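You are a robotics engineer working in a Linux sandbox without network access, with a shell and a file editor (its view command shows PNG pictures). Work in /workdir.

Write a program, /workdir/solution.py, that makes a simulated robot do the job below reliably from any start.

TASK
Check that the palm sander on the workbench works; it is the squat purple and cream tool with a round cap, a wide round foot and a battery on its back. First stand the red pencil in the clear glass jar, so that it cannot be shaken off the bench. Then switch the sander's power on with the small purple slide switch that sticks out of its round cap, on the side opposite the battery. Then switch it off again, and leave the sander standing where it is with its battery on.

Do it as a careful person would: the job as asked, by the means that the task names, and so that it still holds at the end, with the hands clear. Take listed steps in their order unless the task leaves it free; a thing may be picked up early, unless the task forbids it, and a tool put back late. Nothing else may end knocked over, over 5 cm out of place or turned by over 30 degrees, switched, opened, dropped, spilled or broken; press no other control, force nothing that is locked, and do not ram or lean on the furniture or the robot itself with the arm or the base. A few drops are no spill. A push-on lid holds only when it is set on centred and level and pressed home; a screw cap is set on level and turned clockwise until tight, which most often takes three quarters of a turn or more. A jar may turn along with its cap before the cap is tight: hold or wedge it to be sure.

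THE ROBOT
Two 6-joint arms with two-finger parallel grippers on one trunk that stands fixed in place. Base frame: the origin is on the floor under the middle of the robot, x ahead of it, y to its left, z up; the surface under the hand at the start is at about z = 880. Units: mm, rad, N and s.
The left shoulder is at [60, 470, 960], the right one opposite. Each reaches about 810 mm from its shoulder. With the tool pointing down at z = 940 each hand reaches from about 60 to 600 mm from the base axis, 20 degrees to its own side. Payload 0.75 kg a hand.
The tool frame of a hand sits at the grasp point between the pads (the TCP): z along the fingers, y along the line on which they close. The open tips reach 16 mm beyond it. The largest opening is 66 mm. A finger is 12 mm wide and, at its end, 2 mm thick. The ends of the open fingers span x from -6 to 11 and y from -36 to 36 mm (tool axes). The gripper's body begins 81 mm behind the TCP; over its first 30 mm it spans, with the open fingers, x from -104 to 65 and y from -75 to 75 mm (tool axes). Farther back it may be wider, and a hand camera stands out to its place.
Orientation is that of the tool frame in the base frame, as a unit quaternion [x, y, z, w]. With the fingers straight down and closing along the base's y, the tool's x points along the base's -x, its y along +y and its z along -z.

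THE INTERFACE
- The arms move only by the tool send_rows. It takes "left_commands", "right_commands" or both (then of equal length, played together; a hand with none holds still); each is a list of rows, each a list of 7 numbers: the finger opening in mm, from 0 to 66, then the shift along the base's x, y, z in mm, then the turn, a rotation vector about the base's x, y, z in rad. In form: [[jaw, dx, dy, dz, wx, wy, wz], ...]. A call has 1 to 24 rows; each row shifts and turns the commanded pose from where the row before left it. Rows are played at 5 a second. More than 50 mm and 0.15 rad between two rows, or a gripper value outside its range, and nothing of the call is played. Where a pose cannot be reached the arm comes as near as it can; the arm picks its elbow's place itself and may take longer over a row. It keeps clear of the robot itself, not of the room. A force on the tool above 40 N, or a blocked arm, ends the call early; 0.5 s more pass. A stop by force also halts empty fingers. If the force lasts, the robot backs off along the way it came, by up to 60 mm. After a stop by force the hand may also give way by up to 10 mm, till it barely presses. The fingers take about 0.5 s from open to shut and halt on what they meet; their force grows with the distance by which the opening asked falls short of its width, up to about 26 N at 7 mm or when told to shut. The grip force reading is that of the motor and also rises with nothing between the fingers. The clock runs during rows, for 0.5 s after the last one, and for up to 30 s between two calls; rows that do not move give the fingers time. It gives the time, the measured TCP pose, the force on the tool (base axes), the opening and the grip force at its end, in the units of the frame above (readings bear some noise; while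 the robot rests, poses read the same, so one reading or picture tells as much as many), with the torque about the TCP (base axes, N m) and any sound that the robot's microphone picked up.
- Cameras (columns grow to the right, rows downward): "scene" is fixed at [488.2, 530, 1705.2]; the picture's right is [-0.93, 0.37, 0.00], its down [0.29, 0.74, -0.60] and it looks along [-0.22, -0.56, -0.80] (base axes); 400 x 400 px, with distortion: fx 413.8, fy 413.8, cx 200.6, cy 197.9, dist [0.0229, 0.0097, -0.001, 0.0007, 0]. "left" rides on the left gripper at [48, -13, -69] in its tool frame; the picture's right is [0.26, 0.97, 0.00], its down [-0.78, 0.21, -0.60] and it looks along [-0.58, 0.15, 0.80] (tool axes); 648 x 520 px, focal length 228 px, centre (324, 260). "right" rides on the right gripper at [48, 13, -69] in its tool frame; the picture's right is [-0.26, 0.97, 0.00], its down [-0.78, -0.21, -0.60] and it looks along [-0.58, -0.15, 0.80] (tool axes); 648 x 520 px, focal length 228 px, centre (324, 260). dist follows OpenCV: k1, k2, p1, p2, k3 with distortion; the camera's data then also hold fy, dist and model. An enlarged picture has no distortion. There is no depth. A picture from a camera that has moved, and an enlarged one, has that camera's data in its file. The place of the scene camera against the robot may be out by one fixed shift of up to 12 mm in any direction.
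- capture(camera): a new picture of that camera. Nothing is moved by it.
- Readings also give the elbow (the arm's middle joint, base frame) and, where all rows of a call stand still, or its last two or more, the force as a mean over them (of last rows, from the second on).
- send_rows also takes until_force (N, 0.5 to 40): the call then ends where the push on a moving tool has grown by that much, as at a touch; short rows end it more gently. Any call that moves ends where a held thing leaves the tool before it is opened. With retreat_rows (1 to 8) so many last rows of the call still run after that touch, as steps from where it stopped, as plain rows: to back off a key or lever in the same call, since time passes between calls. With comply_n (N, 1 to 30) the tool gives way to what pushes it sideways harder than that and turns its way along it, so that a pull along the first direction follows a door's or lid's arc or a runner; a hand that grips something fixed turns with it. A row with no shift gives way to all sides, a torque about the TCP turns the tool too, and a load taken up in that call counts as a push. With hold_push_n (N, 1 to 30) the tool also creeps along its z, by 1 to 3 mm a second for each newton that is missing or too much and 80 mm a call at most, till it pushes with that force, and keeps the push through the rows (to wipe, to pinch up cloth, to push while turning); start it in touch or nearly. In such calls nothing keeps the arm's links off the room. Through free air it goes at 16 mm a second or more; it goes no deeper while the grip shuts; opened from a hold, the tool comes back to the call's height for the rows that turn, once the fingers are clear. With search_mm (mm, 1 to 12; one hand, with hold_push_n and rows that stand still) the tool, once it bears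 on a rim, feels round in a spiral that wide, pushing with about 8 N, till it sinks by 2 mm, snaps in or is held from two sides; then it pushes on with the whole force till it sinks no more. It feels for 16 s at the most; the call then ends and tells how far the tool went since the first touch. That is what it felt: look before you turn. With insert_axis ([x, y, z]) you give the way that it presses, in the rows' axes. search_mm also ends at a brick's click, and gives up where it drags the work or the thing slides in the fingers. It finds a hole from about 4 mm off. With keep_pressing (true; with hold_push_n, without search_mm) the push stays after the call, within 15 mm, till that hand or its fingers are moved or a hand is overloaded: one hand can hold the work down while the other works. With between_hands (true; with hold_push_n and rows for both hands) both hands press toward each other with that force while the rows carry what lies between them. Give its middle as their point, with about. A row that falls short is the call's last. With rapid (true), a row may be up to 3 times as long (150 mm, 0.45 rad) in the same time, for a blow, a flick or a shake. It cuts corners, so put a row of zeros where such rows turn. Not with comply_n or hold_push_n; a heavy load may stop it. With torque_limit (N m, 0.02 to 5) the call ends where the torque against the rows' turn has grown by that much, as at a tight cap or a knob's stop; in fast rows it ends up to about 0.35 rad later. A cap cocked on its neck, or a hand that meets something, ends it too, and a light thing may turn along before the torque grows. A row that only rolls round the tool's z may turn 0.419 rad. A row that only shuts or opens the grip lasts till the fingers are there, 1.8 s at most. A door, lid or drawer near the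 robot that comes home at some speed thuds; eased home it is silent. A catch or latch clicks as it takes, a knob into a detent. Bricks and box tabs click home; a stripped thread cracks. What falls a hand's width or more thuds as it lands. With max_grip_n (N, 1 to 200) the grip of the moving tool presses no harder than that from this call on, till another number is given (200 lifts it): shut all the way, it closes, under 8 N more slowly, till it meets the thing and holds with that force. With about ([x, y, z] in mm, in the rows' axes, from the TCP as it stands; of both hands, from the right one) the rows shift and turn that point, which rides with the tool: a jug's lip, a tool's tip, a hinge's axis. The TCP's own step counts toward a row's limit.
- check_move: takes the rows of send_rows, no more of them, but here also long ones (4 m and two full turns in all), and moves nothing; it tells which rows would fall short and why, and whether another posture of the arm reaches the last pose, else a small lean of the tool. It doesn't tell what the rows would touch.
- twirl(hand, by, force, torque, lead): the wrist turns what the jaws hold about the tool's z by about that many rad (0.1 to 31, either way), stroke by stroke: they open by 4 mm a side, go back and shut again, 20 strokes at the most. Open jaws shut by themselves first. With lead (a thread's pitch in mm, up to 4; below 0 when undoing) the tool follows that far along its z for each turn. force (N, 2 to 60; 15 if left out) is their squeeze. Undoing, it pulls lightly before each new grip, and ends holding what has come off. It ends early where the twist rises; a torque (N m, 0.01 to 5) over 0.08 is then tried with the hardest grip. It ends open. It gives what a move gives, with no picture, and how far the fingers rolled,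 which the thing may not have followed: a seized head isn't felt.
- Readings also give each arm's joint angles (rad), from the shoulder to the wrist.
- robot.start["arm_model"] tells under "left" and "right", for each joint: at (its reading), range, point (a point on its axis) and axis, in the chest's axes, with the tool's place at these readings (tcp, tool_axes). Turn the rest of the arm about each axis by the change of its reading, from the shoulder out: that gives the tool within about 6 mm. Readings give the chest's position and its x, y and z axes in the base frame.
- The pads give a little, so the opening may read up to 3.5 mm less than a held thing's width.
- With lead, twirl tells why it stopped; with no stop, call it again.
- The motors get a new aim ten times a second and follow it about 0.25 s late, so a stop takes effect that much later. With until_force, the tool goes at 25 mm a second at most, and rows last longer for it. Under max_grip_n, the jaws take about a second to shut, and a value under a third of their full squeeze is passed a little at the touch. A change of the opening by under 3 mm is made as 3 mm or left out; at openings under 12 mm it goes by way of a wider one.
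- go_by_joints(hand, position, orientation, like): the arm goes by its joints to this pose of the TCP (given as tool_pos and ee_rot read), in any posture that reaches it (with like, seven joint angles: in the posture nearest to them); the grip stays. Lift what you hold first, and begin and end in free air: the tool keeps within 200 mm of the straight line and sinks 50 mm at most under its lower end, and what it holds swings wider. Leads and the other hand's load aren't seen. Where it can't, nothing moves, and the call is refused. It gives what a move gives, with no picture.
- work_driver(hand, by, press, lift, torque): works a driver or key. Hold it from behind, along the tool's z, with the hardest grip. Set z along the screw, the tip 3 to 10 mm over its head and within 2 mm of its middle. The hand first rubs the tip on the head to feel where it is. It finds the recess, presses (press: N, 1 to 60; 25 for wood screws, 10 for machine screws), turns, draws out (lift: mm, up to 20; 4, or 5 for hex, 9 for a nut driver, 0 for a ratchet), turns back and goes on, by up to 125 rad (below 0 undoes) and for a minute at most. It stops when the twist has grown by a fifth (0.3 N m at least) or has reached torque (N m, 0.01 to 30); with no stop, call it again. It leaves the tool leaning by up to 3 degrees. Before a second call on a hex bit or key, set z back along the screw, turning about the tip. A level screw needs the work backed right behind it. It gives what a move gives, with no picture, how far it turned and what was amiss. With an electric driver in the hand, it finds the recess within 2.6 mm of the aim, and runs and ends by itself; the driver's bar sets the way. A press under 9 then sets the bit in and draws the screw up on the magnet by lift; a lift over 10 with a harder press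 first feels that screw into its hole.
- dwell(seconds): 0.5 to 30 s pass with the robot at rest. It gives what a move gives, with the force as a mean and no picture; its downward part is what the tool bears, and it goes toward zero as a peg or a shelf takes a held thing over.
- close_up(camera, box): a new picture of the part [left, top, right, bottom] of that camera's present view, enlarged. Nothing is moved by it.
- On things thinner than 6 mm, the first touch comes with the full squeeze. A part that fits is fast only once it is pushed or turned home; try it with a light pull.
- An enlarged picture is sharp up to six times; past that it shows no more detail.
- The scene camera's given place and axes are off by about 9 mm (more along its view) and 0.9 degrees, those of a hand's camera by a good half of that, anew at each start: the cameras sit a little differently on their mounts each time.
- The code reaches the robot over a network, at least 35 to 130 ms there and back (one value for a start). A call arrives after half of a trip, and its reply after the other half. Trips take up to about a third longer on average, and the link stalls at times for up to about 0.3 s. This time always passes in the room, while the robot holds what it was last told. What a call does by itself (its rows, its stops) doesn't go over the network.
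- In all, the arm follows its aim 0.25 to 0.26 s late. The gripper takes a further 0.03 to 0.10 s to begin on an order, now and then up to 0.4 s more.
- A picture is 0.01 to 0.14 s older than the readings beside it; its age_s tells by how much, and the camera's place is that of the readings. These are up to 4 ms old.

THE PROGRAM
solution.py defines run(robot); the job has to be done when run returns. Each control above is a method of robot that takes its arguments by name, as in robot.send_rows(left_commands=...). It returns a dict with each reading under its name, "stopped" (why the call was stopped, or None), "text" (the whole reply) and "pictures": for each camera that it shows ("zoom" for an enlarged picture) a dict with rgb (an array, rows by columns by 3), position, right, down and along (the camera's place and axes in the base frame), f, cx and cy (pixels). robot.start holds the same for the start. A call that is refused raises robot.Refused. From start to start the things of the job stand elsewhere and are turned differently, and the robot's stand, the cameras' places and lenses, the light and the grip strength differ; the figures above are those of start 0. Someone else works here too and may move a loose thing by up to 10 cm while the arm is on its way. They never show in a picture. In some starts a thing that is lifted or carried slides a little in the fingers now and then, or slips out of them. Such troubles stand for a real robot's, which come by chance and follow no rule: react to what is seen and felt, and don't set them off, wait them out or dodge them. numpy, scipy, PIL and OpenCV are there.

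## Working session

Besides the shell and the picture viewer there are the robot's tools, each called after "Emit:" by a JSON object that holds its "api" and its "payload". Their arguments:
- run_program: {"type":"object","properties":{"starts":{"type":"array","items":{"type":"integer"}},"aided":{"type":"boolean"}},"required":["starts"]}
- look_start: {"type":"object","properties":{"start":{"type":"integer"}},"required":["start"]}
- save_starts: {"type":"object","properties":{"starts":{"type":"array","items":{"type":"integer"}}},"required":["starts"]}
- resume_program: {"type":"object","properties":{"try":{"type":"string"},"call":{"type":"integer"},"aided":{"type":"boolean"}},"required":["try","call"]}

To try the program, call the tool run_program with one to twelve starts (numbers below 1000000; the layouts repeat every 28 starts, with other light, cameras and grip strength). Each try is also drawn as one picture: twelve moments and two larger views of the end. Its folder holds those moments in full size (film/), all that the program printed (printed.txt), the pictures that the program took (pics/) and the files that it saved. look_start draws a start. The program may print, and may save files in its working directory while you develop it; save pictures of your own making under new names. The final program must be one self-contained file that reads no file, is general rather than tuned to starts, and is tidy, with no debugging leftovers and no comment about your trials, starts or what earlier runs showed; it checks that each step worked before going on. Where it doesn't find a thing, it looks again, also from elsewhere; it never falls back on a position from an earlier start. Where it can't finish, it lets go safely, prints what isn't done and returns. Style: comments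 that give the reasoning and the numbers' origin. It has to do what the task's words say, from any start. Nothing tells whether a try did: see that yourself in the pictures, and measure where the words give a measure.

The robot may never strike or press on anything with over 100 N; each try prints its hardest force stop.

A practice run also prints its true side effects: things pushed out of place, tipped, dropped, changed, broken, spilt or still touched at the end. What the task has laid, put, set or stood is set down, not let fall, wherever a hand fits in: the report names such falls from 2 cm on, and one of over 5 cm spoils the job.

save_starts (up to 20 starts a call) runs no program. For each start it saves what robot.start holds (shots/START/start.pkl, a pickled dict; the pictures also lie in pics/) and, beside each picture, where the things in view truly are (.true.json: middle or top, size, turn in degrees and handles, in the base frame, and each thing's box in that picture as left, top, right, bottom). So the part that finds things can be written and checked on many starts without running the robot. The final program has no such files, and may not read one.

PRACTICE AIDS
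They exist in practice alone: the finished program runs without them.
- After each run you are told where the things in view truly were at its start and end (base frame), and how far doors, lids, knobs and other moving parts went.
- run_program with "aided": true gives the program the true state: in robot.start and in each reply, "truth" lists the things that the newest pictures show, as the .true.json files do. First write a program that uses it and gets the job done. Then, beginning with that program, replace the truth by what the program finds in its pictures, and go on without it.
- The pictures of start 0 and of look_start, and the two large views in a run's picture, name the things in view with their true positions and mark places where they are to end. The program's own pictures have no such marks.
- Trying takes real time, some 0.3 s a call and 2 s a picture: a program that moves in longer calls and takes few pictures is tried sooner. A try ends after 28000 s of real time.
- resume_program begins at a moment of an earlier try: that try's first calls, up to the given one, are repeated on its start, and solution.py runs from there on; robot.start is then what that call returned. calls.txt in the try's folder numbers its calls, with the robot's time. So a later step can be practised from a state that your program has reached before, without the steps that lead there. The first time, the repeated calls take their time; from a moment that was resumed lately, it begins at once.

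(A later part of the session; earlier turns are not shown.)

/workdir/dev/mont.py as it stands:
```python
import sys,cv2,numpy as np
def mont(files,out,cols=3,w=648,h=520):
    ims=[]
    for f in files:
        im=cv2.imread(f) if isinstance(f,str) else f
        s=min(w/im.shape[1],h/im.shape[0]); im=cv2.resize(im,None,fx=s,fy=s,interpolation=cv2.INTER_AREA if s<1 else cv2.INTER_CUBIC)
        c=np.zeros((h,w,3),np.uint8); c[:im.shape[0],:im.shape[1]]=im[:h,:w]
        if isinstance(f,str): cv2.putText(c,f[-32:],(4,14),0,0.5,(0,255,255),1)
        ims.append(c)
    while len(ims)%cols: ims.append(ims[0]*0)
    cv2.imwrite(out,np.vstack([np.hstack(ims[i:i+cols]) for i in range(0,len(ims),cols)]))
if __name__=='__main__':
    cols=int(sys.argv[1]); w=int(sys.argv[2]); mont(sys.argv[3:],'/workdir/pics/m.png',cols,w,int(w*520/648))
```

Emit:
{"api": "run_program", "payload": {"starts": [2], "aided": true}}

```text
start 2: the program ran to its end; ended at 76 s after 99 calls; force stops 0; side effects: none; picture: runs/005_start2/film.png
truly, at the start (base frame, mm): pencil middle [336.0, 248.0, 884.0], turned 168.0 degrees; glass brush jar middle [383.0, 84.0, 934.0], turned -15.0 degrees; sander switch middle [395.0, -125.0, 1002.0], slid to 0.0 (shut 0.0, open 9.0); four amp hour battery middle [400.0, -5.0, 972.0], turned -90.0 degrees; palm sander middle [402.0, -80.0, 951.0], turned -90.0 degrees; medium sanding disc middle [400.0, -80.0, 881.0], turned -90.0 degrees; purple driver bit middle [555.0, -184.0, 909.0], turned to -0.0 degrees (shut 0.0, open 360.0); coarse sanding disc middle [580.0, 365.0, 881.0], turned -95.0 degrees; thick pine board middle [590.0, 590.0, 897.0], turned -87.0 degrees; purple driver trigger middle [611.0, -136.0, 911.0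], slid to -0.0 (shut 0.0, open 8.0)
truly, at the end (base frame, mm): pencil middle [336.0, 248.0, 884.0], turned 168.0 degrees; glass brush jar middle [383.0, 84.0, 934.0], turned -15.0 degrees; sander switch middle [395.0, -125.0, 1002.0], slid to 0.0 (shut 0.0, open 9.0); palm sander middle [402.0, -80.0, 951.0], turned -90.0 degrees; purple driver bit middle [555.0, -184.0, 909.0], turned to -0.0 degrees (shut 0.0, open 360.0); medium sanding disc middle [400.0, -80.0, 881.0], turned -90.0 degrees; four amp hour battery middle [400.0, -5.0, 972.0], turned -90.0 degrees; pencilled plywood panel middle [580.0, -350.0, 889.0], turned -92.0 degrees; purple driver trigger middle [611.0, -136.0, 911.0], slid to -0.0 (shut 0.0, open 8.0); purple driver direction switch middle [632.0, -150.0, 907.0], slid to -4.0 (shut -4.0, open 4.0); impact driver middle [636.0, -126.0, 915.0], turned -90.0 degrees; four amp hour battery middle [629.0, -12.0, 917.0], turned -90.0 degrees; coarse sanding disc middle [580.0, 365.0, 881.0], turned -95.0 degrees; thick pine board middle [590.0, 590.0, 897.0], turned -87.0 degrees; router fence middle [761.0, -422.0, 925.0], turned -90.0 degrees
truly, parts that move: sander switch slides from 0 (shut) to 9 (open) mm: 0 at the start, 0 to 0 on the way, 0 at the end; purple driver bit turns from 0 (shut) to 360 (open) degrees: -0 at the start, -0 to -0 on the way, -0 at the end; purple driver trigger slides from 0 (shut) to 8 (open) mm: -0 at the start, -0 to -0 on the way, -0 at the end; middle workbench drawer slides from 0 (shut) to 380 (open) mm: 0 at the start, 0 to 0 on the way, 0 at the end; purple driver direction switch slides from -4 (shut) to 4 (open) mm: -4 at the start, -4 to -4 on the way, -4 at the end; fourth cleat screw slides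 from 0 (shut) to 8 (open) mm: 8 at the start, 8 to 8 on the way, 8 at the end; third cleat screw slides from 0 (shut) to 8 (open) mm: 8 at the start, 8 to 8 on the way, 8 at the end; second cleat screw slides from 0 (shut) to 8 (open) mm: 8 at the start, 8 to 8 on the way, 8 at the end
 rerr [-0.07  1.8   0.74] F [8.7 0.9 4.1] open 66.0 stop None
step right t 64.1 cmd [ 400. -230. 1069.] read [ 401.3 -234.4 1070.2] err [ 1.3 -4.4  1.2] rerr [-0.1   1.62  0.76] F [10.6  1.3  5.2] open 66.0 stop None
step right t 64.9 cmd [ 400. -230. 1066.] read [ 400.5 -234.5 1067.8] err [ 0.5 -4.5  1.8] rerr [-0.21  1.45  0.95] F [9.8 2.  5.9] open 66.0 stop None
step right t 65.7 cmd [ 400. -230. 1063.] read [ 400.4 -234.7 1065.1] err [ 0.4 -4.7  2.1] rerr [-0.1   1.4   0.84] F [9.  1.2 6.3] open 66.0 stop None
step right t 66.5 cmd [ 400. -230. 1060.] read [ 400.2 -234.7 1062.6] err [ 0.2 -4.7  2.6] rerr [-0.1   1.4   0.84] F [9.3 0.8 5.5] open 66.0 stop None
step right t 67.3 cmd [ 400. -230. 1057.] read [ 400.  -234.8 1060.6] err [ 0.  -4.8  3.6] rerr [-0.07  1.22  0.86] F [8.6 2.  6.2] open 66.0 stop None
step right t 68.0 cmd [ 400. -230. 1054.] read [ 399.3 -234.8 1057.1] err [-0.7 -4.8  3.1] rerr [-0.1   1.25  0.78] F [6.5 1.7 6. ] open 66.0 stop None
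step right t 68.8 cmd [ 400. -230. 1051.] read [ 399.4 -234.8 1055.3] err [-0.6 -4.8  4.3] rerr [0.08 1.07 0.8 ] F [6.5 1.5 6.5] open 66.0 stop None
step right t 69.6 cmd [ 400. -230. 1048.] read [ 398.8 -234.7 1053. ] err [-1.2 -4.7  5. ] rerr [0.08 0.86 0.88] F [4.6 0.  7.6] open 66.0 stop None
step right t 70.4 cmd [ 400. -230. 1045.] read [ 399.2 -234.6 1051.3] err [-0.8 -4.6  6.3] rerr [0.15 0.85 0.7 ] F [ 4.9 -0.2  6.5] open 66.0 stop None
step right t 71.2 cmd [ 400. -230. 1042.] read [ 399.  -234.6 1048.9] err [-1.  -4.6  6.9] rerr [0.08 0.77 0.67] F [ 3.2 -1.   6.9] open 66.0 stop None
step right t 71.9 cmd [ 400. -230. 1045.] read [ 398.8 -234.6 1048.7] err [-1.2 -4.6  3.7] rerr [0.08 0.77 0.67] F [-4.7 -1.3 -1. ] open 66.0 stop None
step right t 72.7 cmd [ 400. -230. 1048.] read [ 397.7 -234.4 1049.1] err [-2.3 -4.4  1.1] rerr [0.08 1.35 0.56] F [-13.2  -3.4  -6.8] open 66.0 stop None
step right t 73.5 cmd [ 400. -230. 1051.] read [ 397.6 -234.2 1051.6] err [-2.4 -4.2  0.6] rerr [0.15 1.51 0.8 ] F [-11.2  -1.7  -6.4] open 66.0 stop None
step right t 74.3 cmd [ 400. -230. 1054.] read [ 397.7 -234.1 1052.5] err [-2.3 -4.1 -1.5] rerr [0.08 1.65 0.68] F [-11.2  -3.3  -7.4] open 66.0 stop None
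step right t 75.1 cmd [ 400. -230. 1057.] read [ 397.1 -234.4 1053.9] err [-2.9 -4.4 -3.1] rerr [0.08 1.95 0.81] F [-8.5 -2.3 -8. ] open 66.0 stop None
step right t 75.8 cmd [ 400. -230. 1060.] read [ 398.  -234.2 1057.6] err [-2.  -4.2 -2.4] rerr [0.   1.93 0.63] F [-8.9 -2.2 -8.1] open 66.0 stop None
```

```bash
cd /workdir/runs/005_start2; cut -c1-170 printed.txt; cd pics; ls *zoom.png; python3 ../../../dev/mont.py 3 648 *zoom.png
```

```text
 right t 3.5 cmd [ 380. -210. 1120.] read [ 380.4 -210.2 1115.2] err [ 0.4 -0.2 -4.8] rerr [-0.57  2.03 -0.32] F [13.4 11.3 11. ] open 66.0 stop None
 right t 4.6 cmd [ 400. -140. 1080.] read [ 396.7 -146.1 1081.1] err [-3.3 -6.1  1.1] rerr [-0.32  1.78 -0.16] F [-17.4 -17.  -11.6] open 66.0 stop None
 right t 5.8 cmd [ 400. -100. 1060.] read [ 398.5 -105.1 1060.9] err [-1.5 -5.1  0.9] rerr [-0.24  1.54 -0.16] F [-19.  -21.4 -14.3] open 66.0 stop None
 right t 7.2 cmd [ 400. -180. 1060.] read [ 402.2 -180.  1049.9] err [  2.2   0.  -10.1] rerr [-1.28  2.57  0.37] F [17.9 11.   5.6] open 66.0 stop None
 right t 8.3 cmd [ 400. -160. 1020.] read [ 399.8 -166.4 1027.3] err [-0.2 -6.4  7.3] rerr [0.11 0.86 0.23] F [2.6 1.2 8. ] open 66.0 stop None
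 right t 9.9 cmd [ 400. -170. 1010.] read [ 398.8 -171.4 1000.4] err [-1.2 -1.4 -9.6] rerr [-0.98  2.39  1.43] F [16.4  7.6  0.7] open 66.0 stop None
 right t 12.2 cmd [ 330. -150. 1030.] read [ 331.6 -151.8 1025.3] err [ 1.6 -1.8 -4.7] rerr [-0.35  1.06  0.86] F [10.3  9.9  0.5] open 66.0 stop None
 right t 14.2 cmd [ 300. -100. 1030.] read [ 297.8 -106.  1032.4] err [-2.2 -6.   2.4] rerr [ 0.27 -0.    0.52] F [ -3.7 -15.   -6.1] open 66.0 stop None
 right t 15.9 cmd [ 340. -110. 1090.] read [ 336.5 -113.4 1092.7] err [-3.5 -3.4  2.7] rerr [ 0.27 -0.44 -0.13] F [-13.7 -16.  -12.6] open 66.0 stop None
 right t 19.6 cmd [ 400. -230. 1060.] read [ 397.7 -233.  1066.9] err [-2.3 -3.   6.9] rerr [-0.03  0.31  0.74] F [-0.6  1.8  5.3] open 66.0 stop None
step right t 20.3 cmd [ 403. -230. 1060.] read [ 398.7 -233.9 1063.1] err [-4.3 -3.9  3.1] rerr [0.15 1.15 0.83] F [-11.8  -1.9  -4.6] open 66.0 stop None
step right t 21.1 cmd [ 406. -230. 1060.] read [ 401.4 -234.5 1062.2] err [-4.6 -4.5  2.2] rerr [0.15 1.3  0.89] F [-15.1  -2.1  -5.6] open 66.0 stop None
step right t 21.9 cmd [ 409. -230. 1060.] read [ 404.8 -233.9 1062.6] err [-4.2 -3.9  2.6] rerr [0.08 1.37 0.92] F [-14.8  -1.7  -6. ] open 66.0 stop None
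step right t 22.7 cmd [ 412. -230. 1060.] read [ 407.5 -233.6 1062.2] err [-4.5 -3.6  2.2] rerr [0.08 1.37 0.92] F [-16.4  -2.7  -6.5] open 66.0 stop None
step right t 23.5 cmd [ 415. -230. 1060.] read [ 410.  -233.4 1062.9] err [-5.  -3.4  2.9] rerr [0.23 1.31 1.07] F [-16.2  -2.2  -6. ] open 66.0 stop None
step right t 24.2 cmd [ 418. -230. 1060.] read [ 413.7 -233.6 1063.9] err [-4.3 -3.6  3.9] rerr [0.15 1.24 1.04] F [-16.8  -2.5  -6.1] open 66.0 stop None
step right t 25.0 cmd [ 415. -230. 1060.] read [ 413.8 -233.6 1063.9] err [-1.2 -3.6  3.9] rerr [0.23 1.16 1.01] F [2.  1.  2.9] open 66.0 stop None
step right t 25.8 cmd [ 412. -230. 1060.] read [ 412.2 -233.7 1060.9] err [ 0.2 -3.7  0.9] rerr [0.08 1.67 1.04] F [10.3  1.7  5.9] open 66.0 stop None
step right t 26.6 cmd [ 409. -230. 1060.] read [ 410.6 -234.2 1057. ] err [ 1.6 -4.2 -3. ] rerr [-0.1   2.28  0.86] F [14.6  2.6  4.3] open 66.0 stop None
step right t 27.3 cmd [ 406. -230. 1060.] read [ 408.2 -234.6 1054.6] err [ 2.2 -4.6 -5.4] rerr [-0.1   2.64  0.83] F [18.6  3.6  3.5] open 66.0 stop None
step right t 28.1 cmd [ 403. -230. 1060.] read [ 405.  -234.6 1054.8] err [ 2.  -4.6 -5.2] rerr [-0.18  2.65  1.01] F [18.6  3.4  3.7] open 66.0 stop None
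step right t 28.9 cmd [ 400. -230. 1060.] read [ 401.8 -234.8 1055.3] err [ 1.8 -4.8 -4.7] rerr [-0.18  2.5   0.95] F [17.7  2.8  3.6] open 66.0 stop None
step right t 29.7 cmd [ 397. -230. 1060.] read [ 399.8 -234.4 1055.1] err [ 2.8 -4.4 -4.9] rerr [-0.18  2.5   0.95] F [18.1  2.4  3.8] open 66.0 stop None
step right t 30.5 cmd [ 394. -230. 1060.] read [ 396.8 -234.2 1054.7] err [ 2.8 -4.2 -5.3] rerr [-0.28  2.46  0.84] F [18.8  2.8  3.7] open 66.0 stop None
step right t 31.2 cmd [ 391. -230. 1060.] read [ 393.9 -234.4 1054.5] err [ 2.9 -4.4 -5.5] rerr [-0.28  2.46  0.84] F [17.1  3.   3.7] open 66.0 stop None
step right t 32.0 cmd [ 388. -230. 1060.] read [ 391.  -234.6 1054.8] err [ 3.  -4.6 -5.2] rerr [-0.25  2.43  0.92] F [18.   3.   3.2] open 66.0 stop None
step right t 32.8 cmd [ 385. -230. 1060.] read [ 387.7 -234.7 1055.1] err [ 2.7 -4.7 -4.9] rerr [-0.25  2.43  0.92] F [17.3  2.6  3.7] open 66.0 stop None
step right t 33.6 cmd [ 382. -230. 1060.] read [ 384.2 -234.5 1055.5] err [ 2.2 -4.5 -4.5] rerr [-0.18  2.35  0.89] F [16.7  2.4  3.5] open 66.0 stop None
step right t 34.4 cmd [ 385. -230. 1060.] read [ 383.9 -234.2 1055.6] err [-1.1 -4.2 -4.4] rerr [-0.28  2.25  0.93] F [-0.5 -0.7 -5.7] open 66.0 stop None
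step right t 35.1 cmd [ 388. -230. 1060.] read [ 384.9 -234.2 1057.1] err [-3.1 -4.2 -2.9] rerr [-0.18  1.99  0.91] F [-8.6 -1.6 -6.5] open 66.0 stop None
step right t 35.9 cmd [ 391. -230. 1060.] read [ 387.  -233.5 1060.3] err [-4.  -3.5  0.3] rerr [-0.03  1.48  0.88] F [-13.   -1.6  -6.5] open 66.0 stop None
step right t 36.7 cmd [ 394. -230. 1060.] read [ 389.8 -233.6 1062.2] err [-4.2 -3.6  2.2] rerr [0.15 1.3  0.89] F [-14.3  -3.3  -5.9] open 66.0 stop None
step right t 37.5 cmd [ 397. -230. 1060.] read [ 392.5 -233.7 1062.1] err [-4.5 -3.7  2.1] rerr [0.15 1.3  0.89] F [-15.2  -2.1  -5.8] open 66.0 stop None
step right t 38.2 cmd [ 400. -230. 1060.] read [ 395.4 -234.1 1062.8] err [-4.6 -4.1  2.8] rerr [0.15 1.3  0.89] F [-15.   -3.6  -6.1] open 66.0 stop None
step right t 39.0 cmd [ 400. -227. 1060.] read [ 396.1 -233.1 1062.8] err [-3.9 -6.1  2.8] rerr [0.15 1.45 0.95] F [-13.7  -5.6  -4.9] open 66.0 stop None
step right t 39.8 cmd [ 400. -224. 1060.] read [ 395.9 -229.5 1062.8] err [-4.1 -5.5  2.8] rerr [0.23 1.37 0.92] F [-14.3  -5.   -5.2] open 66.0 stop None
step right t 40.6 cmd [ 400. -221. 1060.] read [ 395.9 -227.3 1062.8] err [-4.1 -6.3  2.8] rerr [0.18 1.42 1.03] F [-12.2  -4.9  -4.2] open 66.0 stop None
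step right t 41.4 cmd [ 400. -218. 1060.] read [ 395.7 -224.2 1062.5] err [-4.3 -6.2  2.5] rerr [0.15 1.45 0.95] F [-14.2  -6.2  -5. ] open 66.0 stop None
step right t 42.1 cmd [ 400. -215. 1060.] read [ 395.5 -221.5 1062.6] err [-4.5 -6.5  2.6] rerr [0.23 1.52 0.98] F [-14.4  -6.9  -4.9] open 66.0 stop None
step right t 42.9 cmd [ 400. -212. 1060.] read [ 395.7 -218.4 1062.8] err [-4.3 -6.4  2.8] rerr [0.18 1.48 0.88] F [-13.4  -7.1  -5.1] open 66.0 stop None
step right t 43.7 cmd [ 400. -215. 1060.] read [ 396.1 -218.6 1062.9] err [-3.9 -3.6  2.9] rerr [0.15 1.45 0.95] F [-7.8 -1.9 -1.7] open 66.0 stop None
step right t 44.5 cmd [ 400. -218. 1060.] read [ 397.5 -221.5 1062.6] err [-2.5 -3.5  2.6] rerr [0.18 1.33 0.81] F [-3.1  0.6 -0.9] open 66.0 stop None
step right t 45.2 cmd [ 400. -221. 1060.] read [ 398.4 -223.5 1062.5] err [-1.6 -2.5  2.5] rerr [0.18 1.33 0.81] F [-2.4  1.8 -0.2] open 66.0 stop None
step right t 46.0 cmd [ 400. -224. 1060.] read [ 399.2 -226.6 1062.6] err [-0.8 -2.6  2.6] rerr [0.15 1.3  0.89] F [3.9 4.4 2.5] open 66.0 stop None
step right t 46.8 cmd [ 400. -227. 1060.] read [ 400.1 -229.  1062.4] err [ 0.1 -2.   2.4] rerr [0.15 1.15 0.83] F [7.4 3.  4.5] open 66.0 stop None
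step right t 47.6 cmd [ 400. -230. 1060.] read [ 400.4 -232.5 1061.5] err [ 0.4 -2.5  1.5] rerr [0.08 1.44 0.77] F [8.4 3.8 2. ] open 66.0 stop None
step right t 48.4 cmd [ 400. -233. 1060.] read [ 400.2 -235.2 1060.3] err [ 0.2 -2.2  0.3] rerr [0.08 1.59 0.83] F [7.9 4.8 2.8] open 66.0 stop None
step right t 49.2 cmd [ 400. -236. 1060.] read [ 400.8 -238.4 1060. ] err [ 0.8 -2.4 -0. ] rerr [0.08 1.73 0.89] F [9.3 4.5 2.3] open 66.0 stop None
step right t 50.0 cmd [ 400. -239. 1060.] read [ 401.1 -240.6 1059.3] err [ 1.1 -1.6 -0.7] rerr [0.08 1.73 0.89] F [11.2  4.7  3.6] open 66.0 stop None
step right t 50.7 cmd [ 400. -242. 1060.] read [ 401.7 -244.4 1059.2] err [ 1.7 -2.4 -0.8] rerr [0.   1.87 0.78] F [12.6  4.5  3. ] open 66.0 stop None
step right t 51.5 cmd [ 400. -245. 1060.] read [ 401.8 -247.6 1057.4] err [ 1.8 -2.6 -2.6] rerr [0.   2.02 0.84] F [12.7  4.9  2.8] open 66.0 stop None
step right t 52.3 cmd [ 400. -248. 1060.] read [ 401.9 -251.  1056.2] err [ 1.9 -3.  -3.8] rerr [-0.1   2.13  0.79] F [15.5  4.9  3.6] open 66.0 stop None
step right t 53.1 cmd [ 400. -245. 1060.] read [ 401.2 -250.5 1056. ] err [ 1.2 -5.5 -4. ] rerr [-0.1   2.28  0.86] F [9.7 2.1 0.3] open 66.0 stop None
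step right t 53.9 cmd [ 400. -242. 1060.] read [ 399.7 -247.6 1056.1] err [-0.3 -5.6 -3.9] rerr [-0.03  2.35  0.89] F [ 7.2  0.1 -0.3] open 66.0 stop None
step right t 54.7 cmd [ 400. -239. 1060.] read [ 398.9 -244.7 1056.4] err [-1.1 -5.7 -3.6] rerr [-0.03  2.35  0.89] F [ 3.3 -0.8 -2.1] open 66.0 stop None
step right t 55.4 cmd [ 400. -236. 1060.] read [ 398.2 -242.  1056.2] err [-1.8 -6.  -3.8] rerr [-0.1   2.43  0.92] F [-3.5 -2.5 -5. ] open 66.0 stop None
step right t 56.2 cmd [ 400. -233. 1060.] read [ 397.6 -238.8 1056.6] err [-2.4 -5.8 -3.4] rerr [-0.07  2.25  0.93] F [-1.1 -1.8 -3.2] open 66.0 stop None
step right t 57.0 cmd [ 400. -230. 1060.] read [ 396.9 -236.4 1057. ] err [-3.1 -6.4 -3. ] rerr [-0.1   2.36  1.07] F [-6.6 -3.8 -5.3] open 66.0 stop None
step right t 57.8 cmd [ 400. -230. 1063.] read [ 398.1 -235.6 1058.7] err [-1.9 -5.6 -4.3] rerr [0.   2.23 0.75] F [-7.6 -1.5 -7.6] open 66.0 stop None
step right t 58.6 cmd [ 400. -230. 1066.] read [ 398.3 -235.2 1061. ] err [-1.7 -5.2 -5. ] rerr [-0.07  2.31  0.78] F [-6.2 -0.4 -7.7] open 66.0 stop None
step right t 59.4 cmd [ 400. -230. 1069.] read [ 398.8 -235.2 1063.3] err [-1.2 -5.2 -5.7] rerr [-0.07  2.37  0.63] F [-5.5 -1.7 -9.8] open 66.0 stop None
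step right t 60.2 cmd [ 400. -230. 1072.] read [ 399.4 -234.9 1066.7] err [-0.6 -4.9 -5.3] rerr [-0.18  2.48  0.59] F [-5.3 -1.8 -8.9] open 66.0 stop None
step right t 61.0 cmd [ 400. -230. 1075.] read [ 399.9 -234.8 1069.9] err [-0.1 -4.8 -5.1] rerr [-0.07  2.37  0.63] F [-5.3 -1.5 -8.5] open 66.0 stop None
step right t 61.8 cmd [ 400. -230. 1078.] read [ 399.6 -234.7 1071.7] err [-0.4 -4.7 -6.3] rerr [-0.18  2.41  0.74] F [-5.8 -1.1 -8.5] open 66.0 stop None
step right t 62.5 cmd [ 400. -230. 1075.] read [ 399.6 -234.7 1071.9] err [-0.4 -4.7 -3.1] rerr [-0.07  2.31  0.78] F [ 5.5  0.5 -0.5] open 66.0 stop None
step right t 63.3 cmd [ 400. -230. 1072.] read [ 401.  -234.6 1072.4] err [ 1.  -4.6  0.4] rerr [-0.07  1.8   0.74] F [8.7 0.9 4.1] open 66.0 stop None
step right t 64.1 cmd [ 400. -230. 1069.] read [ 401.3 -234.4 1070.2] err [ 1.3 -4.4  1.2] rerr [-0.1   1.62  0.76] F [10.6  1.3  5.2] open 66.0 stop None
step right t 64.9 cmd [ 400. -230. 1066.] read [ 400.5 -234.5 1067.8] err [ 0.5 -4.5  1.8] rerr [-0.21  1.45  0.95] F [9.8 2.  5.9] open 66.0 stop None
step right t 65.7 cmd [ 400. -230. 1063.] read [ 400.4 -234.7 1065.1] err [ 0.4 -4.7  2.1] rerr [-0.1   1.4   0.84] F [9.  1.2 6.3] open 66.0 stop None
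step right t 66.5 cmd [ 400. -230. 1060.] read [ 400.2 -234.7 1062.6] err [ 0.2 -4.7  2.6] rerr [-0.1   1.4   0.84] F [9.3 0.8 5.5] open 66.0 stop None
step right t 67.3 cmd [ 400. -230. 1057.] read [ 400.  -234.8 1060.6] err [ 0.  -4.8  3.6] rerr [-0.07  1.22  0.86] F [8.6 2.  6.2] open 66.0 stop None
step right t 68.0 cmd [ 400. -230. 1054.] read [ 399.3 -234.8 1057.1] err [-0.7 -4.8  3.1] rerr [-0.1   1.25  0.78] F [6.5 1.7 6. ] open 66.0 stop None
step right t 68.8 cmd [ 400. -230. 1051.] read [ 399.4 -234.8 1055.3] err [-0.6 -4.8  4.3] rerr [0.08 1.07 0.8 ] F [6.5 1.5 6.5] open 66.0 stop None
step right t 69.6 cmd [ 400. -230. 1048.] read [ 398.8 -234.7 1053. ] err [-1.2 -4.7  5. ] rerr [0.08 0.86 0.88] F [4.6 0.  7.6] open 66.0 stop None
step right t 70.4 cmd [ 400. -230. 1045.] read [ 399.2 -234.6 1051.3] err [-0.8 -4.6  6.3] rerr [0.15 0.85 0.7 ] F [ 4.9 -0.2  6.5] open 66.0 stop None
step right t 71.2 cmd [ 400. -230. 1042.] read [ 399.  -234.6 1048.9] err [-1.  -4.6  6.9] rerr [0.08 0.77 0.67] F [ 3.2 -1.   6.9] open 66.0 stop None
step right t 71.9 cmd [ 400. -230. 1045.] read [ 398.8 -234.6 1048.7] err [-1.2 -4.6  3.7] rerr [0.08 0.77 0.67] F [-4.7 -1.3 -1. ] open 66.0 stop None
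step right t 72.7 cmd [ 400. -230. 1048.] read [ 397.7 -234.4 1049.1] err [-2.3 -4.4  1.1] rerr [0.08 1.35 0.56] F [-13.2  -3.4  -6.8] open 66.0 stop None
step right t 73.5 cmd [ 400. -230. 1051.] read [ 397.6 -234.2 1051.6] err [-2.4 -4.2  0.6] rerr [0.15 1.51 0.8 ] F [-11.2  -1.7  -6.4] open 66.0 stop None
step right t 74.3 cmd [ 400. -230. 1054.] read [ 397.7 -234.1 1052.5] err [-2.3 -4.1 -1.5] rerr [0.08 1.65 0.68] F [-11.2  -3.3  -7.4] open 66.0 stop None
step right t 75.1 cmd [ 400. -230. 1057.] read [ 397.1 -234.4 1053.9] err [-2.9 -4.4 -3.1] rerr [0.08 1.95 0.81] F [-8.5 -2.3 -8. ] open 66.0 stop None
step right t 75.8 cmd [ 400. -230. 1060.] read [ 398.  -234.2 1057.6] err [-2.  -4.2 -2.4] rerr [0.   1.93 0.63] F [-8.9 -2.2 -8.1] open 66.0 stop None
001_zoom.png
005_zoom.png
009_zoom.png
012_zoom.png
015_zoom.png
018_zoom.png
022_zoom.png
025_zoom.png
028_zoom.png
```

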